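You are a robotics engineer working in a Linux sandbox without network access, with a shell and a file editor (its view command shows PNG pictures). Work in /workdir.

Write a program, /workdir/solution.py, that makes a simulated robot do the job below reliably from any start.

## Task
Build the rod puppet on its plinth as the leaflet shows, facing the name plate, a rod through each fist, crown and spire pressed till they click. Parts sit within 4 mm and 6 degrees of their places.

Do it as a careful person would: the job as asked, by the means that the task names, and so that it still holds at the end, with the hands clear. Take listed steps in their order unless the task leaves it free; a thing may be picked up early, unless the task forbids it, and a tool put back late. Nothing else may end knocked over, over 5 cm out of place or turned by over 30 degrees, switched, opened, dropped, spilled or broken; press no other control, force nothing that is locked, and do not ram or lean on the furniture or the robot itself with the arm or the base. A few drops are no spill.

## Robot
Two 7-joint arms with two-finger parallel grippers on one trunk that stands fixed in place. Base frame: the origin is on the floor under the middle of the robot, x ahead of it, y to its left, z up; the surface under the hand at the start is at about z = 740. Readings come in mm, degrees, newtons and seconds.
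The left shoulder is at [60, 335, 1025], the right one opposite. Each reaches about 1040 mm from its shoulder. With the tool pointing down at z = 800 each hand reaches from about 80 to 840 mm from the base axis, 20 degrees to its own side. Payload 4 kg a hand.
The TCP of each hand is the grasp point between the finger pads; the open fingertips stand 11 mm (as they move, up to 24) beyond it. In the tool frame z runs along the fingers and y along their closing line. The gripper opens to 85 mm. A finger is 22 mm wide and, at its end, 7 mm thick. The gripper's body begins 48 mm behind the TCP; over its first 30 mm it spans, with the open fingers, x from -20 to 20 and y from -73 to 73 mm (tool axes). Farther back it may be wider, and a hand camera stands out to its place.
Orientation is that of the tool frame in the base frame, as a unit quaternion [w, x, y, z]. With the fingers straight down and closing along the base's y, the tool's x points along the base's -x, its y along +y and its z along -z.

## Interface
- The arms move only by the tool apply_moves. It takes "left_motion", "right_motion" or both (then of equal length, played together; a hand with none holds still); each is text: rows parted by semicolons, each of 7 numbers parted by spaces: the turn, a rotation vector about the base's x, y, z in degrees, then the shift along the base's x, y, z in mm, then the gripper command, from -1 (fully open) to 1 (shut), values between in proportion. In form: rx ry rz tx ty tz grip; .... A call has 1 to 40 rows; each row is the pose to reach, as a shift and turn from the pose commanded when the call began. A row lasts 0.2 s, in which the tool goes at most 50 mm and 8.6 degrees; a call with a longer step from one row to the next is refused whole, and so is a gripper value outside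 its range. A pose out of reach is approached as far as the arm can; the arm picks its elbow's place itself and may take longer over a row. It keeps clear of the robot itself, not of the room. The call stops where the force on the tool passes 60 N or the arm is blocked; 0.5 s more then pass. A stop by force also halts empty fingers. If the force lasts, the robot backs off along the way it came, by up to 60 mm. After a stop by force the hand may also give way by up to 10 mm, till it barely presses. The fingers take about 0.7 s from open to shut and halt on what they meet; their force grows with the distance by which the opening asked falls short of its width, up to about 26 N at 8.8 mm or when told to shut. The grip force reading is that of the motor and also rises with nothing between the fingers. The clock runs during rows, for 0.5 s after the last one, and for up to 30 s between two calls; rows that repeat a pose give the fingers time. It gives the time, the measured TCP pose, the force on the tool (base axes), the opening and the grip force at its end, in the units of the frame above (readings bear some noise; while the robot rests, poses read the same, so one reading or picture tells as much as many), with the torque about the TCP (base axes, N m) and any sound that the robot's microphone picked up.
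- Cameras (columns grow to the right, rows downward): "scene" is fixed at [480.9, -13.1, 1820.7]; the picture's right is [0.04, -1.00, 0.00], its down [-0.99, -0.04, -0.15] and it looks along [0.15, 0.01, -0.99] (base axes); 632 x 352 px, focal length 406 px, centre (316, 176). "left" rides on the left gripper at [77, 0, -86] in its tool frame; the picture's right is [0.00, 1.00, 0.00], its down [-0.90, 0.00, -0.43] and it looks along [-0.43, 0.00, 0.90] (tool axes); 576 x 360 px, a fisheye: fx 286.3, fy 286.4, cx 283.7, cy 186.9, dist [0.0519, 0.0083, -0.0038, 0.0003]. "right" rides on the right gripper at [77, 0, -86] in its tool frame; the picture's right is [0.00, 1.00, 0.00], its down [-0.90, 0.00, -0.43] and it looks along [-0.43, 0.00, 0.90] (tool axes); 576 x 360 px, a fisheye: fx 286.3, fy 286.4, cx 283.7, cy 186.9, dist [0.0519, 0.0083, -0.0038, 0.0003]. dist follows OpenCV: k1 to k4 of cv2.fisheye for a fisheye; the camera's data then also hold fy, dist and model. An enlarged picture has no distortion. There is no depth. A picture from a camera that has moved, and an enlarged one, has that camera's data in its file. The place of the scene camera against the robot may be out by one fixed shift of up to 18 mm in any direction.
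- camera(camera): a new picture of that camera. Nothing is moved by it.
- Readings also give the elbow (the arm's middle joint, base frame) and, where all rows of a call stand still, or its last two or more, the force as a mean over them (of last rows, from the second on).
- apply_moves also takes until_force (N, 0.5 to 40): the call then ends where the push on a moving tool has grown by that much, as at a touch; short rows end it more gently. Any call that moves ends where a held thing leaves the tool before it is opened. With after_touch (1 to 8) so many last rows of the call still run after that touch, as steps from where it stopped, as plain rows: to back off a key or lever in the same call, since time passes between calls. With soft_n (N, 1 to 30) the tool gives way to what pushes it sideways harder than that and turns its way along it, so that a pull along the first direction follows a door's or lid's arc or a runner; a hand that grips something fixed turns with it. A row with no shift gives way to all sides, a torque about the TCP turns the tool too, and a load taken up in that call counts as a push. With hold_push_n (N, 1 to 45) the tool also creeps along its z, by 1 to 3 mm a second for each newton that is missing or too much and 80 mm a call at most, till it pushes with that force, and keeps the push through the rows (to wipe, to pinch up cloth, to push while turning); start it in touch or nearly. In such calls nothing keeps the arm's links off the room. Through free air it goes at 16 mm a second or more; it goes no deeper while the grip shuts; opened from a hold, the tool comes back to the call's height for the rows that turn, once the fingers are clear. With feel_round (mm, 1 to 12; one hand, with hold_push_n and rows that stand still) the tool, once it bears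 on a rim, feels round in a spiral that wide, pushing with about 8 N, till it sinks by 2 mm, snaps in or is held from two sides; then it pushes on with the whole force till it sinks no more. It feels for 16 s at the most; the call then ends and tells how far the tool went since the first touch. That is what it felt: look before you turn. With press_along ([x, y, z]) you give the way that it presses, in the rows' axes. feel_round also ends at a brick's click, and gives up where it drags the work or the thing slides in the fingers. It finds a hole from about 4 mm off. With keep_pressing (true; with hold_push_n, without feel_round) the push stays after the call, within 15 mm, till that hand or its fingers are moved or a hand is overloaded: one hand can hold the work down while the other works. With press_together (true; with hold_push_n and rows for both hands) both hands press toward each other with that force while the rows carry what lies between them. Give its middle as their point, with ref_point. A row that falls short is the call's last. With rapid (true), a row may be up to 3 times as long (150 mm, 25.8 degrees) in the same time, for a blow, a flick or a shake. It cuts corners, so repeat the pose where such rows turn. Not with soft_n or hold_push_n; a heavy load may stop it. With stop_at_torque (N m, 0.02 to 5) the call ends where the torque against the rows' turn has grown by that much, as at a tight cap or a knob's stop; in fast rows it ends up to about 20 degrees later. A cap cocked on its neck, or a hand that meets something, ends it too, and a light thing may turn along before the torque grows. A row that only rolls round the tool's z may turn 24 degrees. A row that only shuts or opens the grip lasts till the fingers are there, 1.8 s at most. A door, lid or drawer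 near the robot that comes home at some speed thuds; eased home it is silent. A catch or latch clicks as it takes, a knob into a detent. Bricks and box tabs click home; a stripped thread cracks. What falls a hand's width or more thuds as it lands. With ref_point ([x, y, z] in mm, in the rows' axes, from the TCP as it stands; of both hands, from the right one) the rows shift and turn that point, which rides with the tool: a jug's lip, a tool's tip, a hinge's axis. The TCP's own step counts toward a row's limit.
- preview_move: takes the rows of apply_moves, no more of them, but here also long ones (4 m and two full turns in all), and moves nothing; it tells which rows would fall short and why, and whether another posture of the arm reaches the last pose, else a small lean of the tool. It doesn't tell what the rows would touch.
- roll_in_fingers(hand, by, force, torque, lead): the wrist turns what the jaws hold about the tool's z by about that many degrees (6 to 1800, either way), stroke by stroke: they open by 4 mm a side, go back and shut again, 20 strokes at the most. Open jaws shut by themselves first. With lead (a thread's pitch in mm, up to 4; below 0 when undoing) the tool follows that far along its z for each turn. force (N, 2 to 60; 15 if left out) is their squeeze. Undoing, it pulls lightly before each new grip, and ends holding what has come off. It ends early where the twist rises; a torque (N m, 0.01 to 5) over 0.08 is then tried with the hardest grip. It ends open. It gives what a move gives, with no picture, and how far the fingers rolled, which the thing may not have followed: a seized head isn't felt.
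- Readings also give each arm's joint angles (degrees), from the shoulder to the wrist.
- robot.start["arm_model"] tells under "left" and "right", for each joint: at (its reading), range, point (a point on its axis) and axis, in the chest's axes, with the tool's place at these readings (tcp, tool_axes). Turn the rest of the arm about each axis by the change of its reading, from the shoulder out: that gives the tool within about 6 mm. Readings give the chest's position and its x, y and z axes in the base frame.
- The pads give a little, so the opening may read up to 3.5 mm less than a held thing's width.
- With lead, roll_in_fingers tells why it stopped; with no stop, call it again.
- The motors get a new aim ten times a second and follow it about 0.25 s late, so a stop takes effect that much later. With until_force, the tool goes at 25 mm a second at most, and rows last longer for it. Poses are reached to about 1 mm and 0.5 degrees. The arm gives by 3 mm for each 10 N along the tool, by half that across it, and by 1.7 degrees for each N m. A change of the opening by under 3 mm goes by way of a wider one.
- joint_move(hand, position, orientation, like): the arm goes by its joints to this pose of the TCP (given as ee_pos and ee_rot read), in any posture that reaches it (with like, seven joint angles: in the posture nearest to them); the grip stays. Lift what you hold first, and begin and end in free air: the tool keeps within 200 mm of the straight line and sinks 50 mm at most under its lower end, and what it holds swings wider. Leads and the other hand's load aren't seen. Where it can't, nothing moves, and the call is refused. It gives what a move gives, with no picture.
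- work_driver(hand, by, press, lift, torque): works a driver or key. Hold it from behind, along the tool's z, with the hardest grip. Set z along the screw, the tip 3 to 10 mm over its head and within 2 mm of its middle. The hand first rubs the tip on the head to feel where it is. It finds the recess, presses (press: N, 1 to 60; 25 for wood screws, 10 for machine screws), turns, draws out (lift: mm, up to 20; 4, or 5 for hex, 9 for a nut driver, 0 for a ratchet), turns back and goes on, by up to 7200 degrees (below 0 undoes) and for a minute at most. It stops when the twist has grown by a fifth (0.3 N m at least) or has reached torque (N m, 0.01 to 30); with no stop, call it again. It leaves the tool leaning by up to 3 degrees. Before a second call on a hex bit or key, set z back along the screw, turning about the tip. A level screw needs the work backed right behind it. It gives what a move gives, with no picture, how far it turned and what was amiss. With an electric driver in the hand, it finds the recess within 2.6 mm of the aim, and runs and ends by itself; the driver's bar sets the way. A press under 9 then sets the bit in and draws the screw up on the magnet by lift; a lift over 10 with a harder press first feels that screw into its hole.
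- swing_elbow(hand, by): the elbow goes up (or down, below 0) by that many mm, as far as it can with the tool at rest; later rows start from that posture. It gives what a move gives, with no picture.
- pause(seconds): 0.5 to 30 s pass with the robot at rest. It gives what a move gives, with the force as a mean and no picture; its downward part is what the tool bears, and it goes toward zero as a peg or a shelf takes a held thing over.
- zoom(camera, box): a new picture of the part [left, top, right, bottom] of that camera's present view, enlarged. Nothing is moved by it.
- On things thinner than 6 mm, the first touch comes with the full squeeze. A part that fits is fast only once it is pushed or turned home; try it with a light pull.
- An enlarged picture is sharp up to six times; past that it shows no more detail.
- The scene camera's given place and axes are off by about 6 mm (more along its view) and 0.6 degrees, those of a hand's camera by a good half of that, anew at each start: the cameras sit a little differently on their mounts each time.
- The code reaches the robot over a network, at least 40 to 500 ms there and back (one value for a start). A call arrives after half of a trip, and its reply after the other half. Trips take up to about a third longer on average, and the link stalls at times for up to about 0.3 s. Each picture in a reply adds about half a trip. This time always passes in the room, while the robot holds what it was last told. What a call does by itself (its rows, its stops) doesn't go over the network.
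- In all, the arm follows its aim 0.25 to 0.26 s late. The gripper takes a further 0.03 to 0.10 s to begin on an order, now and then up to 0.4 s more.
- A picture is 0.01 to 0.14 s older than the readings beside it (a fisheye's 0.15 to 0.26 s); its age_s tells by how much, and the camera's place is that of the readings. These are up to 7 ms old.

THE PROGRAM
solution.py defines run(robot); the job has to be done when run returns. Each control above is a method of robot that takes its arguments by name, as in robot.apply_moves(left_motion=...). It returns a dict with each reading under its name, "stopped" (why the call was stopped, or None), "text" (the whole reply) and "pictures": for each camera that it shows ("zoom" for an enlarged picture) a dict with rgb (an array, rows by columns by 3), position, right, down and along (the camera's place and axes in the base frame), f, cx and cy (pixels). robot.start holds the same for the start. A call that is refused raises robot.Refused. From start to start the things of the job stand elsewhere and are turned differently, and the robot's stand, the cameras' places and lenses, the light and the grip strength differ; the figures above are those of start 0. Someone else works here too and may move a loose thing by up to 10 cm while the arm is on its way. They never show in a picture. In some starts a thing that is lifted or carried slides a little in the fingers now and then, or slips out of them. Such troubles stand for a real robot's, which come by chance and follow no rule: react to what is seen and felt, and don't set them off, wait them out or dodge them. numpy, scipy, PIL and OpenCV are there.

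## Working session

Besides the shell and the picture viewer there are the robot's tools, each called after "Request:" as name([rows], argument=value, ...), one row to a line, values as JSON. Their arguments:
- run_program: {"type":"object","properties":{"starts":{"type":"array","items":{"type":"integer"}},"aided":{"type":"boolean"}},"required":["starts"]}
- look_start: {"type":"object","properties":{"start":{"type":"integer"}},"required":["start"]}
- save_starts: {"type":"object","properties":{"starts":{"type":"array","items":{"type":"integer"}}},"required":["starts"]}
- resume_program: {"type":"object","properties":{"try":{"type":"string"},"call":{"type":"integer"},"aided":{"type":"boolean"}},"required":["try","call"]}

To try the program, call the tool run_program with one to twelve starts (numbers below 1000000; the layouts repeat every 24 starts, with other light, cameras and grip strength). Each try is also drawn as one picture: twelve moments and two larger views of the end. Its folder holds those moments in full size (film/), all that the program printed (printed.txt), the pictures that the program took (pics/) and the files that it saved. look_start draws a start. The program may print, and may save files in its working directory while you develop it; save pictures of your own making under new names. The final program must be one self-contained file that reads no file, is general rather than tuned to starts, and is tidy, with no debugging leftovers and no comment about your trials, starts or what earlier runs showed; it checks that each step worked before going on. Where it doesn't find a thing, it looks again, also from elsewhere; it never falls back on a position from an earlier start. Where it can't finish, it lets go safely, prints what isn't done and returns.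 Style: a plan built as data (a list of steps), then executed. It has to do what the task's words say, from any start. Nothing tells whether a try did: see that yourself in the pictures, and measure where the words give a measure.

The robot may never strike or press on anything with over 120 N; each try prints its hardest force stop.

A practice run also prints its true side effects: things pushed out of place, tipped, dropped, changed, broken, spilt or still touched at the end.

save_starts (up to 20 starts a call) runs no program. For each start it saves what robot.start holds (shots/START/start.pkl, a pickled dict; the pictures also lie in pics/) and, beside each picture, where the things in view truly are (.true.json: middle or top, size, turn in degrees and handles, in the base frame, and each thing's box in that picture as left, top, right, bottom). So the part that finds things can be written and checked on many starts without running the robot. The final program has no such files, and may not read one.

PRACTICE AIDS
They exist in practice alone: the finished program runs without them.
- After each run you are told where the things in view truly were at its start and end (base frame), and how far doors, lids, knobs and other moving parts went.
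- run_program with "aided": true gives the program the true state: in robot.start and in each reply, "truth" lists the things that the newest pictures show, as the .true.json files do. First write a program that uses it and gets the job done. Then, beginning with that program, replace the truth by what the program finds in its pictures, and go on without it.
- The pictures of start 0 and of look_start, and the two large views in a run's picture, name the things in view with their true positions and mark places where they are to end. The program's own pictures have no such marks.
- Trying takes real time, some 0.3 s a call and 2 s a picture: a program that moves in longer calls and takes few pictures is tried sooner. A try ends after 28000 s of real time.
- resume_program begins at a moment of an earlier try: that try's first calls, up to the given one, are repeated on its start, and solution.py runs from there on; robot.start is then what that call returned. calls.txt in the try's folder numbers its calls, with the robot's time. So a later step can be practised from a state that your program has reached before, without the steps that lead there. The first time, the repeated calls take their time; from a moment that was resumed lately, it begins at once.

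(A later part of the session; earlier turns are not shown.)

Request:
run_program(starts=[226,228,230,217,223,232,234], aided=true)

```text
start 226: the program ran to its end; ended at 1849 s after 1025 calls; force stops 0; side effects: none; picture: runs/031_start226/film.png
truly, at the start (base frame, mm): puppet plinth middle [705.0, -67.0, 755.0], turned -85.0 degrees; centre rod middle [772.0, 149.0, 872.0], turned -103.0 degrees; carved skirt middle [652.0, 461.0, 787.0], turned -61.0 degrees; carved belt middle [572.0, 52.0, 747.0], turned -55.0 degrees; painted torso middle [737.0, 306.0, 790.0], turned -103.0 degrees; gilt back wing middle [806.0, 295.0, 799.0], turned -103.0 degrees; gilt collar middle [642.0, 96.0, 746.0], turned -135.0 degrees; white-faced head middle [699.0, 207.0, 793.0], turned -103.0 degrees; upper arm middle [713.0, -470.0, 768.0], turned -15.0 degrees; forearm middle [660.0, -279.0, 776.0], turned -99.0 degrees; hand rod middle [750.0, -293.0, 860.0], turned -99.0 degrees; upper arm middle [632.0, -421.0, 795.0], turned -99.0 degrees; forearm middle [651.0, -338.0, 776.0], turned -99.0 degrees; hand rod middle [740.0, -357.0, 860.0], turned -99.0 degrees; gilt crown middle [483.0, -35.0, 760.0], turned -65.0 degrees; crown spire middle [529.0, -225.0, 756.0], turned -168.0 degrees
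truly, at the end (base frame, mm): puppet plinth middle [705.0, -67.0, 755.0], turned -85.0 degrees; centre rod middle [718.0, -65.0, 857.0], turned -119.0 degrees; carved skirt middle [718.0, -65.0, 817.0], turned -72.0 degrees; carved belt middle [718.0, -66.0, 872.0], turned 18.0 degrees; painted torso middle [729.0, -65.0, 909.0], turned -86.0 degrees; gilt back wing middle [748.0, -63.0, 958.0], turned -85.0 degrees; gilt collar middle [718.0, -65.0, 944.0], turned -154.0 degrees; white-faced head middle [714.0, -65.0, 983.0], turned -88.0 degrees; upper arm middle [715.0, -16.0, 915.0], turned 94.0 degrees; forearm middle [695.0, -138.0, 898.0], turned -86.0 degrees; hand rod middle [663.0, 2.0, 848.0], turned -72.0 degrees; upper arm middle [722.0, -115.0, 915.0], turned -86.0 degrees; forearm middle [685.0, 3.0, 898.0], turned -86.0 degrees; hand rod middle [673.0, -139.0, 848.0], turned -85.0 degrees; gilt crown middle [718.0, -65.0, 1025.0], turned 40.0 degrees; crown spire middle [718.0, -65.0, 1052.0], turned -133.0 degrees
belt: the belt isn't where it was
wing: no hand can pick up the wing
The puppet is built.

start 228: the program ran to its end; ended at 1560 s after 966 calls; force stops 0; side effects: none; picture: runs/031_start228/film.png
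truly, at the start (base frame, mm): puppet plinth middle [702.0, -124.0, 755.0], turned -99.0 degrees; centre rod middle [798.0, 58.0, 872.0], turned -99.0 degrees; carved skirt middle [553.0, 64.0, 787.0], turned 147.0 degrees; carved belt middle [586.0, 194.0, 747.0], turned 139.0 degrees; painted torso middle [753.0, 212.0, 790.0], turned -99.0 degrees; gilt back wing middle [823.0, 206.0, 799.0], turned -99.0 degrees; gilt collar middle [977.0, 182.0, 746.0], turned 155.0 degrees; white-faced head middle [722.0, 111.0, 793.0], turned -99.0 degrees; upper arm middle [697.0, -424.0, 795.0], turned -75.0 degrees; forearm middle [587.0, -304.0, 776.0], turned -75.0 degrees; hand rod middle [675.0, -280.0, 860.0], turned -75.0 degrees; upper arm middle [558.0, -451.0, 760.0], turned 106.0 degrees; forearm middle [603.0, -362.0, 776.0], turned -75.0 degrees; hand rod middle [692.0, -343.0, 860.0], turned -75.0 degrees; gilt crown middle [521.0, -64.0, 760.0], turned 88.0 degrees; crown spire middle [474.0, -119.0, 756.0], turned -86.0 degrees
truly, at the end (base frame, mm): puppet plinth middle [702.0, -124.0, 755.0], turned -99.0 degrees; centre rod middle [715.0, -126.0, 857.0], turned -114.0 degrees; carved skirt middle [715.0, -126.0, 817.0], turned -171.0 degrees; carved belt middle [715.0, -127.0, 872.0], turned 123.0 degrees; painted torso middle [725.0, -128.0, 909.0], turned -100.0 degrees; gilt back wing middle [744.0, -132.0, 958.0], turned -100.0 degrees; gilt collar middle [715.0, -127.0, 944.0], turned 148.0 degrees; white-faced head middle [710.0, -126.0, 983.0], turned -99.0 degrees; upper arm middle [707.0, -176.0, 915.0], turned -100.0 degrees; forearm middle [675.0, -191.0, 897.0], turned -100.0 degrees; hand rod middle [654.0, -189.0, 848.0], turned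 -69.0 degrees; upper arm middle [724.0, -78.0, 915.0], turned 80.0 degrees; forearm middle [699.0, -52.0, 898.0], turned -100.0 degrees; hand rod middle [677.0, -47.0, 848.0], turned -55.0 degrees; gilt crown middle [714.0, -127.0, 1025.0], turned -167.0 degrees; crown spire middle [714.0, -127.0, 1052.0], turned -146.0 degrees
The puppet is built.

start 230: the program ran to its end; ended at 1959 s after 1043 calls; force stops 0; side effects: none; picture: runs/031_start230/film.png
truly, at the start (base frame, mm): puppet plinth middle [687.0, -113.0, 755.0], turned -93.0 degrees; centre rod middle [789.0, 65.0, 872.0], turned -115.0 degrees; carved skirt middle [597.0, 222.0, 787.0], turned 124.0 degrees; carved belt middle [542.0, 33.0, 747.0], turned -34.0 degrees; painted torso middle [787.0, 226.0, 790.0], turned -115.0 degrees; gilt back wing middle [852.0, 201.0, 799.0], turned -115.0 degrees; gilt collar middle [868.0, 3.0, 746.0], turned 51.0 degrees; white-faced head middle [730.0, 136.0, 793.0], turned -115.0 degrees; upper arm middle [690.0, -459.0, 768.0], turned -169.0 degrees; forearm middle [556.0, -333.0, 776.0], turned -70.0 degrees; hand rod middle [642.0, -302.0, 860.0], turned -70.0 degrees; upper arm middle [603.0, -507.0, 768.0], turned 173.0 degrees; forearm middle [577.0, -389.0, 776.0], turned -70.0 degrees; hand rod middle [664.0, -363.0, 860.0], turned -70.0 degrees; gilt crown middle [483.0, -239.0, 760.0], turned -95.0 degrees; crown spire middle [472.0, -144.0, 756.0], turned 150.0 degrees
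truly, at the end (base frame, mm): puppet plinth middle [687.0, -113.0, 755.0], turned -93.0 degrees; centre rod middle [701.0, -114.0, 857.0], turned -138.0 degrees; carved skirt middle [701.0, -114.0, 817.0], turned 56.0 degrees; carved belt middle [701.0, -113.0, 872.0], turned -82.0 degrees; painted torso middle [712.0, -114.0, 909.0], turned -93.0 degrees; gilt back wing middle [730.0, -115.0, 958.0], turned -93.0 degrees; gilt collar middle [701.0, -114.0, 944.0], turned 47.0 degrees; white-faced head middle [697.0, -114.0, 983.0], turned -91.0 degrees; upper arm middle [699.0, -163.0, 915.0], turned -93.0 degrees; forearm middle [676.0, -42.0, 897.0], turned -93.0 degrees; hand rod middle [654.0, -39.0, 848.0], turned -47.0 degrees; upper arm middle [703.0, -64.0, 915.0], turned 87.0 degrees; forearm middle [670.0, -183.0, 897.0], turned -92.0 degrees; hand rod middle [648.0, -182.0, 848.0], turned -55.0 degrees; gilt crown middle [701.0, -114.0, 1025.0], turned -49.0 degrees; crown spire middle [701.0, -114.0, 1052.0], turned 170.0 degrees
belt: the belt isn't where it was
The puppet is built.

start 217: the program ran to its end; ended at 2238 s after 1135 calls; force stops 0; side effects: none; picture: runs/031_start217/film.png
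truly, at the start (base frame, mm): puppet plinth middle [667.0, -22.0, 755.0], turned -89.0 degrees; centre rod middle [809.0, 135.0, 872.0], turned -121.0 degrees; carved skirt middle [618.0, 377.0, 787.0], turned 175.0 degrees; carved belt middle [705.0, 329.0, 747.0], turned -147.0 degrees; painted torso middle [824.0, 295.0, 790.0], turned -121.0 degrees; gilt back wing middle [886.0, 264.0, 799.0], turned -121.0 degrees; gilt collar middle [520.0, 133.0, 746.0], turned 43.0 degrees; white-faced head middle [757.0, 212.0, 793.0], turned -121.0 degrees; upper arm middle [589.0, -469.0, 760.0], turned 144.0 degrees; forearm middle [662.0, -272.0, 776.0], turned -113.0 degrees; hand rod middle [746.0, -307.0, 860.0], turned -113.0 degrees; upper arm middle [597.0, -425.0, 768.0], turned -139.0 degrees; forearm middle [639.0, -327.0, 776.0], turned -113.0 degrees; hand rod middle [721.0, -367.0, 860.0], turned -113.0 degrees; gilt crown middle [464.0, -155.0, 760.0], turned 19.0 degrees; crown spire middle [591.0, -160.0, 756.0], turned -94.0 degrees
truly, at the end (base frame, mm): puppet plinth middle [667.0, -22.0, 755.0], turned -89.0 degrees; carved skirt middle [681.0, -22.0, 817.0], turned 180.0 degrees; carved belt middle [681.0, -22.0, 872.0], turned -156.0 degrees; painted torso middle [692.0, -21.0, 909.0], turned -89.0 degrees; gilt back wing middle [711.0, -21.0, 958.0], turned -88.0 degrees; gilt collar middle [681.0, -21.0, 944.0], turned -157.0 degrees; white-faced head middle [678.0, -21.0, 983.0], turned -90.0 degrees; upper arm middle [681.0, 28.0, 915.0], turned 91.0 degrees; forearm middle [654.0, -93.0, 897.0], turned -89.0 degrees; hand rod middle [630.0, 49.0, 848.0], turned -89.0 degrees; upper arm middle [682.0, -71.0, 915.0], turned -89.0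 degrees; forearm middle [652.0, 49.0, 898.0], turned -89.0 degrees; hand rod middle [632.0, -93.0, 848.0], turned -90.0 degrees; gilt crown middle [682.0, -21.0, 1025.0], turned 80.0 degrees; crown spire middle [682.0, -21.0, 1052.0], turned -159.0 degrees; limb board middle [656.0, -361.0, 776.0], turned -113.0 degrees
left upper arm: the fingers have no room at the left upper arm
left upper arm: the left hand finds no clear way
head: the fingers didn't close on the head
spire: neither hand can fit the spire as it is held
The puppet is built.

start 223: the program ran to its end; ended at 1968 s after 1072 calls; force stops 0; side effects: none; picture: runs/031_start223/film.png
truly, at the start (base frame, mm): puppet plinth middle [691.0, -47.0, 755.0], turned -94.0 degrees; centre rod middle [758.0, 164.0, 872.0], turned -106.0 degrees; carved skirt middle [537.0, 94.0, 787.0], turned 115.0 degrees; carved belt middle [545.0, 289.0, 747.0], turned 169.0 degrees; painted torso middle [732.0, 322.0, 790.0], turned -106.0 degrees; gilt back wing middle [800.0, 308.0, 799.0], turned -106.0 degrees; gilt collar middle [596.0, 344.0, 746.0], turned 21.0 degrees; white-faced head middle [688.0, 225.0, 793.0], turned -106.0 degrees; upper arm middle [715.0, -450.0, 795.0], turned -109.0 degrees; forearm middle [690.0, -289.0, 776.0], turned -109.0 degrees; hand rod middle [777.0, -318.0, 860.0], turned -109.0 degrees; upper arm middle [607.0, -472.0, 766.0], turned 158.0 degrees; forearm middle [671.0, -346.0, 776.0], turned -108.0 degrees; hand rod middle [756.0, -380.0, 860.0], turned -109.0 degrees; gilt crown middle [590.0, -192.0, 760.0], turned -82.0 degrees; crown spire middle [470.0, -213.0, 756.0], turned 60.0 degrees
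truly, at the end (base frame, mm): puppet plinth middle [691.0, -47.0, 755.0], turned -94.0 degrees; centre rod middle [705.0, -48.0, 857.0], turned -126.0 degrees; carved skirt middle [705.0, -48.0, 817.0], turned 92.0 degrees; carved belt middle [704.0, -48.0, 872.0], turned 143.0 degrees; painted torso middle [715.0, -49.0, 909.0], turned -95.0 degrees; gilt back wing middle [734.0, -51.0, 958.0], turned -94.0 degrees; gilt collar middle [704.0, -48.0, 944.0], turned -34.0 degrees; white-faced head middle [700.0, -48.0, 983.0], turned -96.0 degrees; upper arm middle [709.0, 1.0, 915.0], turned 85.0 degrees; forearm middle [670.0, -117.0, 897.0], turned -95.0 degrees; hand rod middle [650.0, -116.0, 848.0], turned -94.0 degrees; upper arm middle [701.0, -98.0, 915.0], turned -95.0 degrees; forearm middle [682.0, 25.0, 897.0], turned -95.0 degrees; hand rod middle [660.0, 27.0, 848.0], turned -64.0 degrees; gilt crown middle [704.0, -49.0, 1025.0], turned -74.0 degrees; crown spire middle [704.0, -49.0, 1052.0], turned 4.0 degrees
collar: the fingers didn't close on the collar
right upper arm: the left hand finds no clear way
right upper arm: the left hand finds no clear way
right upper arm: the left hand finds no clear way
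right upper arm: the left hand finds no clear way
The puppet is built.

start 232: the program ran to its end; ended at 1576 s after 903 calls; force stops 0; side effects: none; picture: runs/031_start232/film.png
truly, at the start (base frame, mm): puppet plinth middle [702.0, -124.0, 755.0], turned -99.0 degrees; centre rod middle [803.0, 50.0, 872.0], turned -105.0 degrees; carved skirt middle [577.0, 63.0, 787.0], turned -84.0 degrees; carved belt middle [585.0, 239.0, 747.0], turned -111.0 degrees; painted torso middle [774.0, 208.0, 790.0], turned -105.0 degrees; gilt back wing middle [842.0, 195.0, 799.0], turned -105.0 degrees; gilt collar middle [677.0, 256.0, 746.0], turned 115.0 degrees; white-faced head middle [732.0, 111.0, 793.0], turned -105.0 degrees; upper arm middle [666.0, -513.0, 768.0], turned -51.0 degrees; forearm middle [636.0, -352.0, 776.0], turned -106.0 degrees; hand rod middle [724.0, -377.0, 860.0], turned -106.0 degrees; upper arm middle [591.0, -490.0, 795.0], turned -106.0 degrees; forearm middle [619.0, -410.0, 776.0], turned -106.0 degrees; hand rod middle [705.0, -440.0, 860.0], turned -106.0 degrees; gilt crown middle [517.0, -10.0, 760.0], turned 149.0 degrees; crown spire middle [471.0, -256.0, 756.0], turned 163.0 degrees
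truly, at the end (base frame, mm): puppet plinth middle [702.0, -124.0, 755.0], turned -99.0 degrees; centre rod middle [715.0, -126.0, 857.0], turned -134.0 degrees; carved skirt middle [716.0, -126.0, 817.0], turned -113.0 degrees; carved belt middle [716.0, -126.0, 872.0], turned -155.0 degrees; painted torso middle [726.0, -127.0, 909.0], turned -100.0 degrees; gilt back wing middle [745.0, -130.0, 958.0], turned -100.0 degrees; gilt collar middle [716.0, -126.0, 944.0], turned 171.0 degrees; white-faced head middle [712.0, -126.0, 983.0], turned -100.0 degrees; upper arm middle [725.0, -77.0, 915.0], turned 80.0 degrees; forearm middle [676.0, -190.0, 898.0], turned -100.0 degrees; hand rod middle [655.0, -189.0, 848.0], turned -84.0 degrees; upper arm middle [707.0, -175.0, 915.0], turned -100.0 degrees; forearm middle [700.0, -51.0, 897.0], turned -100.0 degrees; hand rod middle [678.0, -47.0, 848.0], turned -54.0 degrees; gilt crown middle [716.0, -127.0, 1025.0], turned 135.0 degrees; crown spire middle [716.0, -127.0, 1052.0], turned -156.0 degrees
The puppet is built.

start 234: the program ran to its end; ended at 1687 s after 950 calls; force stops 0; side effects: none; picture: runs/031_start234/film.png
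truly, at the start (base frame, mm): puppet plinth middle [695.0, -54.0, 755.0], turned -111.0 degrees; centre rod middle [746.0, 160.0, 872.0], turned -113.0 degrees; carved skirt middle [504.0, -122.0, 787.0], turned -75.0 degrees; carved belt middle [628.0, 101.0, 747.0], turned -138.0 degrees; painted torso middle [739.0, 320.0, 790.0], turned -113.0 degrees; gilt back wing middle [805.0, 298.0, 799.0], turned -113.0 degrees; gilt collar middle [647.0, 401.0, 746.0], turned 2.0 degrees; white-faced head middle [684.0, 229.0, 793.0], turned -113.0 degrees; upper arm middle [710.0, -400.0, 795.0], turned -114.0 degrees; forearm middle [700.0, -238.0, 776.0], turned -114.0 degrees; hand rod middle [784.0, -274.0, 860.0], turned -114.0 degrees; upper arm middle [619.0, -383.0, 768.0], turned 125.0 degrees; forearm middle [676.0, -293.0, 776.0], turned -114.0 degrees; hand rod middle [758.0, -334.0, 860.0], turned -114.0 degrees; gilt crown middle [514.0, -251.0, 760.0], turned 84.0 degrees; crown spire middle [498.0, -384.0, 756.0], turned -155.0 degrees
truly, at the end (base frame, mm): puppet plinth middle [695.0, -54.0, 755.0], turned -111.0 degrees; centre rod middle [708.0, -58.0, 857.0], turned -116.0 degrees; carved skirt middle [708.0, -58.0, 817.0], turned -45.0 degrees; carved belt middle [707.0, -58.0, 872.0], turned -148.0 degrees; painted torso middle [717.0, -62.0, 909.0], turned -111.0 degrees; gilt back wing middle [736.0, -69.0, 958.0], turned -111.0 degrees; gilt collar middle [707.0, -58.0, 944.0], turned -64.0 degrees; white-faced head middle [703.0, -56.0, 983.0], turned -111.0 degrees; upper arm middle [690.0, -105.0, 915.0], turned -111.0 degrees; forearm middle [656.0, -114.0, 897.0], turned -111.0 degrees; hand rod middle [687.0, 27.0, 848.0],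 turned -97.0 degrees; upper arm middle [726.0, -12.0, 915.0], turned 69.0 degrees; forearm middle [707.0, 18.0, 897.0], turned -111.0 degrees; hand rod middle [635.0, -108.0, 848.0], turned -81.0 degrees; gilt crown middle [707.0, -58.0, 1025.0], turned 150.0 degrees; crown spire middle [707.0, -58.0, 1052.0], turned -83.0 degrees
The puppet is built.
```

```bash
cd /workdir; cat dev/log.sh; for s in 226 228 230 217 223 232 234; do echo $s; grep -n -i -E "click|thud|fell|left the|slip" runs/031_start$s/log.txt | cut -c1-160 | head; done; dev/log.sh 031_start223 7 170 | grep -v "^ *zoom" | head -120
```

```text
#!/bin/bash
# usage: dev/log.sh START|RUNDIR step[-step] [width] : the log of these steps
if [ -d "/workdir/runs/$1" ]; then d=/workdir/runs/$1; else d=$(ls -d /workdir/runs/*_start$1 | tail -1); fi
a=${2%-*}; b=${2#*-}
awk -v a=$a -v b=$b '/=====/{k=($3=="end")?k:$3} k>=a&&k<=b' $d/log.txt | grep -v -e ' zoom' -e ' camera' -e ' pause' -e '# < ' -e '> sight' ${JM:--e joint_move} | sed -E 's/(joint_move +[a-z]+) \[[^]]*\] \[[^]]*\] \[[^]]*\]/\1/; s/\.0([], ])/\1/g; s/([0-9]\.[0-9][0-9])[0-9]+/\1/g; s/\{.stopped.: "stopped in row ([0-9]+) [^:]*: the force on the tool changed[^}]*\}/TOUCH \1/; s/apply_moves/mv/; s/joint_move/jm/; s/, /,/g; s/ +/ /g; s/\[ /[/g; s/-0 /0 /g; s/\. / /g; s/\.\]/]/g; s/^ # //' | cut -c1-${3:-170}
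226
228
230
217
223
232
234
===== 7 right upper arm call 555 sim 1056 real 1103 cpu 168 mem 495
> pickings right upper arm
556 1061s mv R 2r 0 0 0 0 0 0 -1 -> [692.3,-192.4,912.5] [0.5,-0.1,0.2] 85 
> watch left
look 38: right upper arm m=0.91 L=509 d=[-0.7 0.2 1 ] r=[1.4 -0.4 0.8] E=[-0.4 -0.1 0.7] yaw+0 tilt 3/3
grasp at [22 -0 5] z=[0 -0 -1] y=[-0 -1 0] w=15.4; world z=[0.02 0.05 -1 ]
> grip right right upper arm
568 1088s mv R 6r 1.4 -0.4 0.8 -0.9 -0.7 -24.1 0.4 -> [712.6,-453.2,857.1] [-0.1,0,0.3] 25.5 
569 1090s mv R 8r 0 0 0 0.5 1.7 -31.9 0.4 5 -> [713.9,-451.3,825.2] [1,0.4,0.2] 25.5 
570 1092s mv R 6r 0 0 0 0.6 0.5 -8.3 0.4 5 -> [714.3,-451.2,816.5] [-0.3,0.5,-0.2] 25.5 
571 1094s mv R 2r 0 0 0 0 0 0 1 -> [714.6,-451.2,816.8] [-0.9,-1.4,1.6] 14.8 
572 1097s mv R 12r 0 0 0 0 0 65 1 -> [714.1,-450.8,882] [0.7,1.7,-0.7] 14.8 
> hand_over right
!! hand_over NoWay the left hand finds no clear way
> recover
> hand_over right
!! hand_over NoWay the left hand finds no clear way
> recover
> hand_over right
!! hand_over NoWay the left hand finds no clear way
> recover
> hand_over right
!! hand_over NoWay the left hand finds no clear way
> recover
> hand_over right
look 39: right upper arm m=0.88 L=315 d=[-1 -2.1 1 ] r=[5.4 -2.6 0.5] E=[0.3 -0.5 0.4] yaw0 tilt 31/32
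grasp at [57 0 -38] z=[-1 0 0] y=[0 1 0] w=17.0; world z=[-0.28 -0.81 -0.51]
> grip left right upper arm
609 1203s mv L 6r 5.4 -2.6 0.4 -10.1 -24.4 -2.2 0.4 -> [547.6,-31.9,1001.5] [-0.5,-0.4,0.1] 26.9 
610 1205s mv L 8r 0 0 0 -8.9 -26 -16.4 0.4 5 -> [538.1,-57.8,983.9] [0.8,0,0.3] 26.9 
611 1207s mv L 6r 0 0 0 -2.2 -7 -4 0.4 5 -> [536,-65.1,980.1] [0.1,-0.1,0.1] 26.9 
612 1208s mv L 2r 0 0 0 0 0 0 1 -> [536,-65.1,980.2] [0.4,1.3,-0.2] 16.9 
613 1210s mv R 3r 0 0 0 0 0 0 0.4 -> [519.9,-109.8,999.5] [-0.3,-0.7,-0.5] 24.5 
614 1212s mv R 7r 0 0 0 -3.6 -9.9 22.7 0.4 8 -> [515.6,-119.7,1023.4] [0.4,0.6,0.4] 24.5 
615 1213s mv R 4r 0 0 0 -5.8 -15.9 36.3 0.4 -> [509.6,-136,1059.2] [-0.9,-0.6,0.9] 24.5 
> fit_part right upper arm left
> watch right
616 1215s mv R 2r 0 0 0 0 0 0 -1 -> [509.7,-136.1,1059.3] [0,0.5,-0.5] 84.7 
> enter right upper arm left torso
look 40: right upper arm m=0.87 L=973 d=[0.1 0.9 0.1] r=[0.8 -0 -0.1] E=[-0.2 0.8 0.1] yaw+0 tilt 1/1
look 40: torso m=0.82 L=671 d=[0.4 -1.2 0.6] r=[0 -0.1 0.2] E=[-0.3 0.6 0.2] yaw+1 tilt 0/0
look 40: wing m=0.80 L=1415 d=[0.7 -1.7 0.7] r=[-0.1 -0.1 0.6] E=[0.1 0.6 0.3] yaw+0 tilt 0/0
doubt 0.24
628 1237s mv L 10r -0.6 0 0.2 0 -2.6 -25.8 1 2.5 -> [711.2,35.2,919.6] [1,0.6,0.1] 16.9 
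look 41: right upper arm m=0.83 L=994 d=[-0.3 -0.6 -0.5] r=[-0.3 -0.4 0 ] E=[-0.4 0.4 -0.3] yaw+1 tilt 0/1
look 41: torso m=0.81 L=823 d=[0.4 -1.6 -0.3] r=[-0.1 -0.5 -0.6] E=[-0.4 0.3 0 ] yaw0 tilt 1/0
look 41: wing m=0.79 L=1182 d=[0.6 -2.1 -0.4] r=[-0.3 -0.1 0.5] E=[-0.1 0.4 -0.2] yaw+0 tilt 0/0
doubt 0.21
634 1242s mv L 5r 0 -0.1 -0.9 0.9 0.2 -6.7 1 2.5 -> [712.1,34.8,912.9] [0.1,0.2,0.4] 16.9 
635 1244s mv L 4r -0.1 0 -0.2 0 0.2 -2.9 1 2.5 -> [712.5,35.3,910.2] [0.1,0.7,0.7] 16.9 
637 1249s mv L 16r -0.1 0 0.2 -0.1 0 -8.1 1 2.5 -> [711.9,34.7,903.4] [-0.5,-0.1,-0.5] 16.9 
look 42: right upper arm m=0.84 L=908 d=[0.1 0.4 0.1] r=[0.3 0.1 -0.2] E=[-0.4 0.3 0.4] yaw+0 tilt 0/0
look 42: torso m=0.84 L=874 d=[0.1 -1.1 0.2] r=[0.3 -0.1 2 ] E=[0.4 0.6 -0 ] yaw+1 tilt 0/0
look 42: wing m=0.80 L=1075 d=[0.4 -0.9 -0.1] r=[0.2 0.1 2.8] E=[-0.2 0.1 -0.3] yaw0 tilt 0/0
doubt 0.21
> settle right upper arm left
643 1257s mv L 16r 0.4 0.1 1.3 -1.1 -0.1 -10.4 1 2.5 -> [710.4,35,893.5] [-0.7,1.1,-0.1] 16.9 TOUCH 16
644 1258s mv L 3r 0 0 0 0 0 0 0.4 -> [710.4,35,893.5] [0.1,0.2,0] 27.3 
645 1260s mv L 7r 0 0 0 1.7 24.9 -0.2 0.4 8 -> [711.5,60.4,892] [-0.4,-0.2,-0.2] 27.3 
646 1262s mv L 4r 0 0 0 2.7 39.9 -0.3 0.4 -> [714.6,100.4,892.7] [-0.1,-0.7,0.2] 27.3 
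> check right upper arm
look 43: right upper arm m=0.85 L=1014 d=[-0.5 -0.4 -0.7] r=[-2.9 0.4 0.3] E=[-0.4 0.4 -0 ] yaw+0 tilt 3/3
look 43: torso m=0.85 L=717 d=[-0.2 -1.2 0.1] r=[0.1 -0.2 0.6] E=[0.3 1 -0.2] yaw+2 tilt 0/0
look 43: wing m=0.83 L=490 d=[-0.3 -1.5 0.3] r=[0.4 -0.4 0.8] E=[0.3 0.7 -0.1] yaw0 tilt 1/0
```

```bash
cd /workdir && cat src/55_hand.py
```

```text
# ------------------------------------------------------------------------------------------- hands

WORK_AREA = np.array([660, -70, 760.0])
CARRYING_ROOM = np.array([[480, -400, TABLE_Z], [900, 300, 1120]])
WIDE_BERTH, NARROW_BERTH = (28.0, 0.2), (14.0, 0.05)
RETREATS = ((120, 0), (120, 120), (0, 120), (220, 0), (50, 50), (220, 120))
SWEEPS = np.array([1, 1, 0.7, 0.8, 0.5, 0.5, 0.35])
LINKS, LINK_RADIUS = 12, 55.0
MARGIN, EMPTY = 3.0, 2.5


class Hand:
    """One arm with its gripper and camera."""

    def __init__(self, robot, side, things):
        self.robot, self.side, self.things = robot, side, things
        self.chain = Chain(robot.start["arm_model"][side], np.array(robot.start["chest position"]))
        self.other = self.load = self.hold = None
        self.clicked, self.rng = False, np.random.default_rng(0)
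        self.read(robot.start)
        self.aim, self.lag, self.opening = self.tool, np.zeros(3), 85.0
        self.camera = Camera(self)

    def read(self, reply):
        w, x, y, z = reply[f"{self.side}_ee_rot"]
        self.tool = pose(reply[f"{self.side}_ee_pos"], Rotation.from_quat([x, y, z, w]).as_matrix())
        self.q = np.array(reply[f"{self.side}_joint angles"], float)
        self.force = np.array(reply[f"{self.side}_force"], float)
        self.width = reply[f"{self.side}_width"]
        if self.load:
            self.load.pose = self.tool @ self.hold

    def call(self, control, **arguments):
        reply = control(**arguments)
        self.other.read(reply)
        self.read(reply)
        self.clicked |= any(sound in str(reply.get("heard")) for sound in ("snap", "click"))
        for hand in (self, self.other):
            if hand.load and hand.width < EMPTY:
                lost, hand.load, hand.aim = hand.load, None, hand.tool
                lost.pose = None
                raise Lost(f"the {lost.name} slipped out of the fingers")
        return reply

    def rest(self, seconds=0.5):
        return self.call(self.robot.pause, seconds=seconds)

    def pinched(self, shape, T):
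        """The points of a shape at this pose that lie between the pads, in the tool's frame."""
        points = place(inv(self.tool) @ T, shape.surface[0][:3000])
        return points[(abs(points[:, 0]) < 12) & (abs(points[:, 2] - finger_end(self.width) + 18) < 19)]

    def spans(self, shape, T):
        """Whether a shape at this pose just fills the gap between the pads."""
        y = self.pinched(shape, T)[:, 1]
        return all(abs(np.max(side * y, initial=-9) - self.width / 2 - 0.8) < 3.5 for side in (-1, 1))

    @property
    def obstacles(self):
        return [b for b in self.things if b.pose is not None and b is not self.load and b is not self.other.load]

    def spheres(self, q=None, tool=None, loaded=True):
        """The spheres of arm, hand and load: as they are now, or in these postures."""
        if q is None:
            q, tool = self.q, self.tool
        own, elbow, wrist = self.chain.forward(q)
        shares = np.linspace(0, 1, 7)[:, None]
        elbow, wrist = elbow[..., None, :], wrist[..., None, :]
        links = np.concatenate([self.chain.shoulder + shares[1:] * (elbow - self.chain.shoulder),
                                elbow + shares[1:] * (wrist - elbow)], -2)
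        links = np.concatenate([links, np.full(links.shape[:-1] + (1,), LINK_RADIUS)], -1)
        carried = gripper(round(min(85, max(self.width, 0))))
        if self.load and loaded:
            cloud = self.load.shape.cloud
            cloud = cloud[::max(1, len(cloud) // 80)]
            carried = np.vstack([carried, np.c_[place(self.hold, cloud), np.full(len(cloud), 2.0)]])
        return np.concatenate([links, moved(own if tool is None else tool, carried)], -2)

    def clearance(self, q, tool=None):
        spheres = self.spheres(q, tool)
        return np.minimum.reduce([clearance(spheres, self.obstacles), apart(spheres, self.other.spheres()),
                                  apart(spheres[..., 6:, :], TRUNK)])

    def reaches(self, ways):
        """Whether the wrist is within the arm's length and well clear of things all along each way."""
        wrists = ways[..., :3, 3] - WRIST_TO_TCP * ways[..., :3, 2]
        within = np.all(norm(wrists - self.chain.shoulder, axis=-1) < UPPER_LINK + LOWER_LINK - 8, 1)
        within[within] = clearance(wrists[within], self.obstacles, 80.0) > LINK_RADIUS + 16
        return within

    def efforts(self, ways):
        """For each way (a few tool poses) and posture: what it costs, and the joint angles along it."""
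        q = self.chain.postures(ways)
        elbow = self.chain.forward(q)[1]
        cost = self.chain.strain(q) + np.tile((SWIVELS - 15) / 70, 2) ** 2
        room = bounds_clearance(elbow)
        cost += np.clip(120 - room, 0, None) / 40
        cost[(room < 70) | (elbow[..., 1] * self.chain.outward < 60) | (elbow[..., 2] < 960)] = np.inf
        steps = abs(np.diff(q, axis=1, append=q[:, -1:])).max((1, 3))
        return np.where(steps < 50, cost.max(1), np.inf), np.swapaxes(q, 1, 2)

    def choices(self, ways, costs, margin, avoid=None):
        """The ways whose start is clear by the margin and whose arm is clear all along, the cheapest
        first: their number, and the joint angles and spheres along them."""
        costs = np.where(self.reaches(ways), costs, np.inf)
        rows = np.argsort(costs)[:min(1500, np.isfinite(costs).sum())]
        if not len(rows):
            return
        effort, q = self.efforts(ways[rows])
        effort = effort + abs(q[:, :, 0] - self.q).max(-1) / 70 + costs[rows, None]
        order = np.argsort(effort, axis=None)[:np.isfinite(effort).sum()]
        failures = np.zeros(len(rows))
        for i, k in zip(*np.unravel_index(order, effort.shape)):
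            if failures[i] < 8:
                spheres = self.spheres(q[i, k], ways[rows[i]])
                if (avoid is not None and apart(spheres[:, LINKS:], avoid).min() < 0
                        or clearance(spheres[0, LINKS:], self.obstacles) < margin):
                    failures[i] = np.inf
                elif (clearance(spheres[:, :LINKS], self.obstacles).min() > 15
                      and apart(spheres[:, 6:], TRUNK).min() > 5
                      and (avoid is None or apart(spheres[:, :LINKS], avoid).min() > 0)):
                    failures[i] += 4
                    yield rows[i], q[i, k], spheres
                else:
                    failures[i] += 1

    def go(self, ways, costs=0.0, margin=MARGIN, avoid=None):
        """Goes to the start of the cheapest way that it can reach, and tells which that is."""
        other = self.other.spheres() + [0, 0, 0, margin]
        choices = self.choices(ways, costs, margin, other if avoid is None else np.vstack([other, avoid]))
        tried, leeways = [], (40, 120, np.inf) if self.load else (np.inf, np.inf)
        for i, q, _ in itertools.islice(choices, 6):
            if max(gap(ways[i, 0], self.tool)) < 1.5 or self._travel(ways[i, 0], q[0], *WIDE_BERTH, leeways[0]):
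                return i
            tried.append((i, q))
        for leeway, (i, q) in itertools.product(leeways[1:], tried[:3]):
            if self._travel(ways[i, 0], q[0], *NARROW_BERTH, leeway):
                return i
        raise NoWay(f"the {self.side} hand finds no clear way")

    def park(self, avoid=None):
        """Goes up to its own side of the table."""
        outward = self.chain.outward
        directions = heading(np.array([-12, 10, -35]) * outward, -52)
        poses = self.viewpoints(WORK_AREA + 330 * outward * Y, directions, [440, 520])
        self.go(poses[:, None], margin=20, avoid=avoid)

    def _travel(self, target, goal, *limits):
        """Follows a clear route by the joints, in shorter legs where a long one is refused."""
        for longest in (150, 50, 20):
            route = self._route(goal, *limits)
            if route is None:
                return False
            with contextlib.suppress(self.robot.Refused):
                for q in [q for leg in zip(route, route[1:]) for q in self._halts(*leg, longest)][:-1]:
                    self._joint_move(self.chain.forward(q)[0], q)
                self._joint_move(target, goal)
                return True
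        return False

    def _halts(self, a, b, longest):
        """Postures on the way from a to b between which the tool goes nearly straight."""
        way = self.chain.forward(np.linspace(a, b, 20))[0][:, :3, 3]
        if (abs(b - a).max() <= longest and way[:, 2].min() > min(way[0, 2], way[-1, 2]) - 35
                and norm(way - np.linspace(way[0], way[-1], 20), axis=1).max() < 170):
            return [b]
        middle = max(np.linspace(a, b, 11)[4:7], key=lambda q: min(abs(q[5]), 25))
        return self._halts(a, middle, longest) + self._halts(middle, b, longest)

    def _lures(self, q, other, rng):
        """Postures towards which a route may leave its end q: drawn back and up, folded, and scattered."""
        end = self.chain.forward(q)[0]
        options = self.chain.postures(np.array([shifted(end, up * Z - back * end[:3, 2]) for up, back in RETREATS]))
        yield from options[np.arange(len(options)), norm(options - q, axis=-1).argmin(1)]
        while True:
            folded = np.where(rng.random(7) < 0.5, q, other) + rng.normal(size=7) * [20, 0, 20, 0, 10, 10, 10]
            folded[[1, 3]] = rng.uniform([10, 35], [45, 100])
            yield folded
            yield (q + rng.random(7) * (other - q) + rng.normal(size=7) * rng.uniform(8, 35)
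                   - rng.random() * np.array([0, 25, 0, 15, 0, 0, 0]))
            yield q + rng.normal(size=7) * 30

    def _route(self, goal, margin, slope, leeway):
        """Postures from here to the goal with straight ways between them, or None.  The ways are clear
        by the margin, and by less towards both ends, and keep low over the table but for the leeway.
        Paths grow from both ends till two of them meet."""
        error = self.tool[:3, 3] - self.chain.forward(self.q)[0][:3, 3]
        ends = self.tool, self.chain.forward(goal)[0]
        rooms = self.clearance(self.q, self.tool), self.clearance(goal)
        corners = np.vstack([CARRYING_ROOM, *(end[:3, 3] for end in ends)])

        def advance(a, b):
            """The posture b if the way there is clear, else one well short of the obstacle, or None."""
            q = np.linspace(a, b, int(abs((b - a) * SWEEPS).max() / 1.2) + 3)
            tools = shifted(self.chain.forward(q)[0], error * np.exp(-abs(q - self.q).max(1, keepdims=True) / 20))
            need = np.minimum(margin, np.min([room - 2 + slope * norm((tools - end)[:, :3, 3], axis=1)
                                              for end, room in zip(ends, rooms)], 0))
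            need[abs(tools[:, :3, 3] - tools[:, :3, 3].clip(corners.min(0), corners.max(0))).max(1) > leeway] = np.inf
            for k in range(1, len(q), 12):
                blocked = self.clearance(q[k:k + 12], tools[k:k + 12]) < need[k:k + 12]
                if blocked.any():
                    return next(filter(self.chain.steady, q[3:int(0.8 * (k + blocked.argmax()))][::-1]), None)
            return b

        def grow(paths, target):
            path = min(paths, key=lambda path: norm((path[-1] - target) * SWEEPS))
            if (q := advance(path[-1], target)) is not None:
                paths.append([*path, q])
            return q

        def straightened(path):
            k = next((k for k in range(len(path) - 1, 1, -1) if advance(path[0], path[k]) is path[k]), 1)
            return path[:1] + (straightened(path[k:]) if len(path) > 1 else [])

        if advance(self.q, goal) is goal:
            return [self.q, goal]
        trees = [[self.q]], [[goal]]
        lures = [filter(self.chain.steady, self._lures(*pair, self.rng)) for pair in ((self.q, goal), (goal, self.q))]
        for side in (0, 1) * 130:
            q = grow(trees[side], next(lures[side]))
            if q is not None and grow(trees[1 - side], q) is q:
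                return straightened(trees[0][-1] + trees[1][-1][-2::-1])
        return None

    def _joint_move(self, target, q):
        x, y, z, w = Rotation.from_matrix(target[:3, :3]).as_quat().tolist()
        reply = self.call(self.robot.joint_move, hand=self.side, position=target[:3, 3].tolist(),
                          orientation=[w, x, y, z], like=q.tolist())
        self.aim = self.tool if reply["stopped"] else target
        self.lag = (self.tool - self.aim)[:3, 3] / 2
        if reply["stopped"]:
            raise Trouble(f"the {self.side} arm was stopped: {reply['stopped']}")

    def slide(self, target=None, opening=None, step=30.0, settle=1, insist=True, **options):
        """Moves the tool along a straight line, so many mm a row, and sets the fingers.  If it insists,
        a free other hand that is in the way has to make room."""
        start, target = self.aim, self.aim if target is None else target
        self.opening = self.opening if opening is None else float(np.clip(opening, 0, 85))
        distance, turn = gap(target, start)
        count = min(max(1, math.ceil(distance / step), math.ceil(turn / min(6, step))), 40 - settle)
        way = between(start, target, np.minimum(np.arange(1, count + settle + 1) / count, 1))
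        rows = np.c_[rotvec(way[:, :3, :3] @ start[:3, :3].T), way[:, :3, 3] - start[:3, 3],
                     np.full(len(way), 1 - self.opening / 42.5)]
        motion = "; ".join(" ".join(f"{v:.3f}" for v in row) for row in rows)
        reply = self.call(self.robot.apply_moves, **{f"{self.side}_motion": motion}, **options)
        self.aim = target
        if "out of reach" in reply["text"]:
            self.aim = self.tool
            if insist and "the other arm" in reply["text"] and not self.other.load:
                self.other.park()
                return self.slide(target, None, step, settle, False, **options)
            if not reply["stopped"] and gap(self.tool, target)[0] > 6:
                raise NoWay(f"the {self.side} arm falls short")
        elif "on the row's line" in (reply["stopped"] or "") and distance > 0.1:
            done = (self.tool[:3, 3] - start[:3, 3]) @ (target[:3, 3] - start[:3, 3]) / distance ** 2
            self.aim = between(start, target, [np.clip(done, 0, 1)])[0]
        elif reply["stopped"]:
            self.aim = self.tool
        else:
            self.lag = (self.lag + (self.tool - self.aim)[:3, 3]) / 2
        return reply

    def open(self):
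        if self.opening < 85 and not self.load:
            self.slide(opening=85)

    def let_go(self, least=0.0):
        """Opens the fingers a little and draws them back along themselves."""
        self.load = None
        self.slide(opening=max(self.width + FINGER_PLAY, least), settle=2)
        self.slide(backed(self.aim, [25])[0], step=4, settle=0, until_force=8)
        self.slide(backed(self.aim, [BACK_OFF - 25])[0], step=15)

    def carry(self, target, **options):
        """Moves the load along a straight line to this pose."""
        wanted = target @ inv(self.hold)
        turn = wanted[:3, :3] @ self.tool[:3, :3].T
        return self.slide(pose(wanted[:3, 3] - self.lag, turn @ self.aim[:3, :3]), **options)

    def viewpoints(self, point, directions, distances, glances=(0,)):
        """Tool poses from which the camera sees a point clear of the fingers: at every roll, and
        looking past it sideways by these angles."""
        directions = np.reshape(directions, (-1, 1, 1, 3))
        rolls = rot(Z * np.arange(0, 360, 30.0)[:, None])[:, None] @ rot(np.outer(glances, Y)) @ rot(X * -14)
        eyes = point - directions * np.reshape(distances, (-1, 1, 1))
        return (pose(eyes, axes_from(directions, np.cross(directions, [0.01, 0, 1])) @ rolls.reshape(-1, 3, 3))
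                @ inv(self.camera.mount)).reshape(-1, 4, 4)


class Camera:
    """The camera that rides on a hand."""

    def __init__(self, hand):
        self.hand, self.lens = hand, hand.robot.start["pictures"][hand.side]
        self.mount = inv(hand.tool) @ camera_pose(self.lens)
        self.correction, self.colour_table = np.eye(4), None

    def balance(self, views):
        """Learns the camera's colours from the table top, the bluest of what it shows."""
        tones = np.vstack([v.table_tones() for v in views if v.camera is self])
        warmth = tones[:, 0] + tones[:, 1]
        self.colour_table = colour_table(np.median(tones[warmth < np.percentile(warmth, 20) + 0.07], 0))

    @property
    def pose(self):
        return self.hand.tool @ self.mount @ self.correction

    def screens(self):
        """The spheres of the robot that may stand in the way."""
        spheres = np.vstack([h.spheres(loaded=False) for h in (self.hand, self.hand.other)])
        return spheres[norm(spheres[:, :3] - self.pose[:3, 3], axis=1) > spheres[:, 3] + 25]

    def view(self, points=None):
        """A new view: of all, or enlarged to hold the points; None if they are out of sight."""
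        robot, side = self.hand.robot, self.hand.side
        if points is None:
            return self._view(robot.camera(camera=side)["pictures"][side])
        size = np.array(self.lens["rgb"].shape[1::-1])
        pixels = to_pixels(self.lens, self.pose, points)
        if not np.all((pixels > 0) & (pixels < size), 1).any():
            return None
        low, high = np.clip(pixels.min(0) - 4, 0, size), np.clip(pixels.max(0) + 4, 0, size)
        half = np.maximum((high - low) / 2, size[0] / 14)
        middle = np.clip((low + high) / 2, half, size - half)
        box = np.rint([*middle - half, *middle + half]).astype(int).tolist()
        return self._view(robot.zoom(camera=side, box=box)["pictures"]["zoom"])

    def _view(self, picture):
        """The picture's place is taken from the hand's reading, so that eye and fingers agree."""
        return View(picture | {"position": place(self.hand.tool, self.mount[:3, 3])}, self, self.screens())
```

```bash
cd /workdir && JM="-e zzzz" dev/log.sh 031_start223 7 170 | sed -n 16,62p; cat dev/fake.py dev/smoke.py; sed -n 1,200p dev/tail.py | grep -n "state_" 
```

```text
570 1092s mv R 6r 0 0 0 0.6 0.5 -8.3 0.4 5 -> [714.3,-451.2,816.5] [-0.3,0.5,-0.2] 25.5 
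571 1094s mv R 2r 0 0 0 0 0 0 1 -> [714.6,-451.2,816.8] [-0.9,-1.4,1.6] 14.8 
572 1097s mv R 12r 0 0 0 0 0 65 1 -> [714.1,-450.8,882] [0.7,1.7,-0.7] 14.8 
> hand_over right
573 1102s jm left -> [485.9,179.2,1046.6] [-0.2,0.1,0] 84.4 4 
574 1104s jm right -> [490.5,-389.3,926.5] [0.1,0.2,-0.7] 14.8 1 
REFUSED jm right it found no way there; nothing moved
576 1107s jm right -> [479.6,-190.8,911.9] [-0.4,-0.2,0.1] 14.8 2 
577 1111s jm right -> [539.8,-0.5,1060] [0.4,-0.6,-0.8] 14.8 1 
!! hand_over NoWay the left hand finds no clear way
> recover
578 1116s jm right -> [538.5,-227.3,960.3] [-0.5,0,0.4] 14.8 1 
579 1120s jm right -> [488.2,-407.1,1058.3] [0.9,-0.4,0.9] 14.8 10 
> hand_over right
580 1127s jm right -> [544.5,0.3,1126.4] [0.2,0.6,0.3] 14.8 1 
581 1128s jm right -> [539.6,-0.6,1059.9] [-0.9,0.4,-0.8] 14.8 1 
!! hand_over NoWay the left hand finds no clear way
> recover
582 1133s jm right -> [496.9,-108.3,1118.5] [0.1,-0.1,0.4] 14.8 9 
583 1137s jm right -> [487.7,-406.9,1057.9] [-0.6,0.6,-0.2] 14.8 11 
> hand_over right
584 1144s jm right -> [544.3,0.5,1126.8] [0,-0.2,0.1] 14.8 1 
585 1145s jm right -> [539.9,-0,1059.9] [0.2,-0.4,1.3] 14.8 1 
!! hand_over NoWay the left hand finds no clear way
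> recover
586 1150s jm right -> [592.3,-291,1133.4] [-0.3,-1.2,1.2] 14.8 7 
587 1152s jm right -> [488.1,-407.6,1057.8] [0.7,-0.2,-0.9] 14.8 11 
> hand_over right
588 1159s jm right -> [544.2,-0.1,1126.9] [0.7,-0.6,0.4] 14.8 1 
589 1161s jm right -> [539.7,-0.1,1059.3] [0.3,-0.2,0.2] 14.8 1 
!! hand_over NoWay the left hand finds no clear way
> recover
590 1164s jm right -> [604.9,-219.8,1112.3] [0.2,-0.4,0] 14.8 3 
591 1169s jm right -> [488.5,-407.2,1058] [0.2,1.4,-0.7] 14.8 11 
> hand_over right
592 1175s jm right -> [820.9,-194.5,1114.3] [0.1,0.2,0.2] 14.1 1 
REFUSED jm right it found no way there; nothing moved
594 1177s jm right -> [826.8,-191.8,1165.8] [-0.1,0,1.7] 14.1 3 
595 1178s jm right -> [718.2,-79.9,1095.6] [0.6,0.2,0] 14.1 2 
REFUSED jm right it found no way there; nothing moved
REFUSED jm right it found no way there; nothing moved
REFUSED jm right it found no way there; nothing moved
REFUSED jm right it found no way there; nothing moved
600 1181s jm right -> [646.3,-30.8,1099.1] [0.6,0.6,-0.6] 14.1 1 
REFUSED jm right it found no way there; nothing moved
602 1186s jm right -> [550.6,-41.9,1034.8] [0.3,0.1,-0.3] 14.1 1 
603 1193s jm right -> [519.8,-109.7,999.5] [0,-0.5,0.5] 14.1 3 
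# kinematic stand-in for the robot, to try planning offline
from lib import *
class Fake:
    class Refused(Exception): pass
    def __init__(s,n):
        s.start=load(f'shots/{n}/start.pkl');s.r=dict(s.start);s.ch={k:Chain(s.start['arm_model'][k],np.array(s.start['chest position'])) for k in('left','right')};s.r.update(time_s=0,stopped=None,text='click');s.moves=0;s.grip=None
    def set(s,side,T,q):
        x,y,z,w=Rotation.from_matrix(T[:3,:3]).as_quat();s.r={**s.r,side+'_ee_pos':T[:3,3].round(1).tolist(),side+'_ee_rot':[w,x,y,z],side+'_joint angles':list(q)}
    def joint_move(s,hand,position,orientation,like):
        w,x,y,z=orientation;s.r['time_s']+=1+abs(np.array(like)-s.r[hand+'_joint angles']).max()/18;s.moves+=1
        s.set(hand,pose(position,Rotation.from_quat([x,y,z,w]).as_matrix()),like);return s.r
    def pause(s,seconds):s.r['time_s']+=seconds;return s.r
    def camera(s,camera):return s.r
    def zoom(s,camera,box):return {**s.r,'pictures':{'zoom':s.start['pictures'][camera]}}
    def apply_moves(s,**k):
        side=next(a[:-7] for a in k if a.endswith('motion'));rows=k[side+'_motion'].split(';');r=np.array(rows[-1].split(),float)
        w,x,y,z=s.r[side+'_ee_rot'];T=pose(np.array(s.r[side+'_ee_pos'])+r[3:6],rot(r[:3])@Rotation.from_quat([x,y,z,w]).as_matrix())
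        Q=s.ch[side].postures(T);q=Q[norm(Q-s.r[side+'_joint angles'],axis=1).argmin()];s.set(side,T,q);s.r['time_s']+=.2*len(rows)+.5
        o=42.5*(1-r[6]);s.r[side+'_width']=o if o>0 else (s.r[side+'_width'] if s.shut(side) else s.grip);s.r[side+'_shut']=o==0
        return s.r
    def shut(s,side): return s.r.get(side+'_shut')
def truth_of(n):
    seen={}
    for f in glob.glob(f'shots/{n}/pics/*.true.json'):
        for x in json.load(open(f))['things']: seen[x['name']+str(x['centre'])]=x
    return list(seen.values())
def set_truth(scene,n):
    T=truth_of(n);rng=np.random.default_rng(n)
    for x in T:
        if x['name'] not in NAMES: continue
        t=true_body(x);b=next(b for b in scene.things if b.shape is t.shape and b.pose is None)
        if x['tilt']>10:
            R=rot(Z*x['yaw'])@rests(t.shape)[rng.integers(300)];p=np.array(x['centre'])-R@t.shape.centre
            p[2]=(740 if x['foot_top_z'][0]<752 else 760)-(t.shape.cloud@R[2]).min();t.pose=pose(p,R)
        b.pose=t.pose
    a,b=true_trays(T);scene.trays[1].pose,scene.trays[0].pose=a.pose,b.pose
    scene.leaflet.pose=load('runs/015_start9/scene.pkl')['leaflet'] if 0 else LEAF
    scene.unseen.pose=None
    scene.table=ConvexHull(np.array([[420,-560],[1100,-660],[1200,480],[520,600.]])).equations
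LEAF=pose([909,-59,740],rot(Z*-99))
# plans the whole job on a kinematic robot with perfect vision
from real import *
import lib,traceback
n=int(sys.argv[1]);robot=Fake(n);b=Builder(robot);sc=b.scene;set_real(sc,n)
def locate(spreads,views): return {x:Fit(1,100,np.eye(6),np.eye(6)*.1,x.centre) for x in spreads}
sc.locate=locate;sc.missed=lambda *a:[];sc.pictures=lambda *a:[]
sc.survey=lambda *a:None;sc.seek_load=lambda *a:None
Evidence.weigh=lambda s,b,P,*a:Find(1,1,1,P[0])
st=b.slide_tray
def slide(tray,T):log.append(f'TRAY {(T-tray.pose)[:2,3].round()} {rotvec(T[:3,:3]@tray.pose[:3,:3].T)[2]:.0f}');st(tray,T)
b.slide_tray=slide
for h in sc.hands: h.park()
log=[];b.troubles=set()
grip=b.grip
def g(hand,part,grasp,width,*a,**k):
    robot.grip=width;robot.r['heard']='snap';log.append(f"{hand.side[0]} at{grasp[:3,3].round(0)} z{grasp[:3,2].round(1)} y{grasp[:3,1].round(1)} w{width:.0f}".replace('. ',' ').replace('  ',' '));return grip(hand,part,grasp,width,*a,**k)
b.grip=g
lib.ATTEMPTS=3;b.check=lambda s:setattr(b.bodies[s.name],"pose",b.seat(s))
att=b.attempt
def attempt(step):
    try: att(step)
    except Trouble as e: print('   ',type(e).__name__,'>'.join(f'{f.name}:{f.lineno}' for f in traceback.extract_tb(e.__traceback__)[2:]));raise
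b.attempt=attempt
_route=Hand._route;cnt=[0]
def route(h,goal,*a):
    t=time.time();r=_route(h,goal,*a);cnt[0]+=1
    if r is None or len(r)>2:
        pickle.dump(dict(n=n,side=h.side,goal=goal,a=a,r=r,t=time.time()-t,poses={x.name:x.pose for x in sc.things+[sc.unseen]},hands={x.side:(x.q,x.tool,x.width,x.load and x.load.name,x.hold) for x in sc.hands}),open(f'/tmp/routes/{n}_{sys.argv[2]}_{cnt[0]:03}.pkl','wb'))
    return r
Hand._route=route
_go=Hand.go;cnt2=[0]
def go(h,*a,**k):
    if h.load and os.environ.get('GOES'):
        cnt2[0]+=1;pickle.dump(dict(n=n,side=h.side,a=a,k=k,poses={x.name:x.pose for x in sc.things+[sc.unseen]},hands={x.side:(x.q,x.tool,x.width,x.load and x.load.name,x.hold) for x in sc.hands}),open(f'/tmp/goes/{n}_{cnt2[0]:03}.pkl','wb'))
    return _go(h,*a,**k)
Hand.go=go
only=[int(a) for a in sys.argv[2].split(',')] if len(sys.argv)>2 else range(15)
for k,step in enumerate(PLAN):
    if k>max(only): break
    if k not in only:
        [h.park() for h in sc.hands if norm(h.tool[:2,3]-sc.plinth.pose[:2,3])<250];p=b.bodies[step.name];p.pose=b.seat(step);sc.built.append(p);continue
    t=time.time();t0=robot.r['time_s'];log.clear()
    try: b.carry_out(step)
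    except Trouble as e:
        print('FAILED',e);p=b.bodies[step.name];p.pose=b.seat(step);sc.built.append(p)
        for h in sc.hands:h.load=None
    print(f"{n} {step.name:16} cpu {time.time()-t:3.0f} sim {robot.r['time_s']-t0:4.0f}",' | '.join(log),flush=True)
import resource;print('total',robot.r['time_s'],'cpu',time.process_time(),'mem',resource.getrusage(0).ru_maxrss//1024)
104:        pickle.dump(state, open(f'state_{PLAN.index(step):02}.pkl', 'wb'))
```

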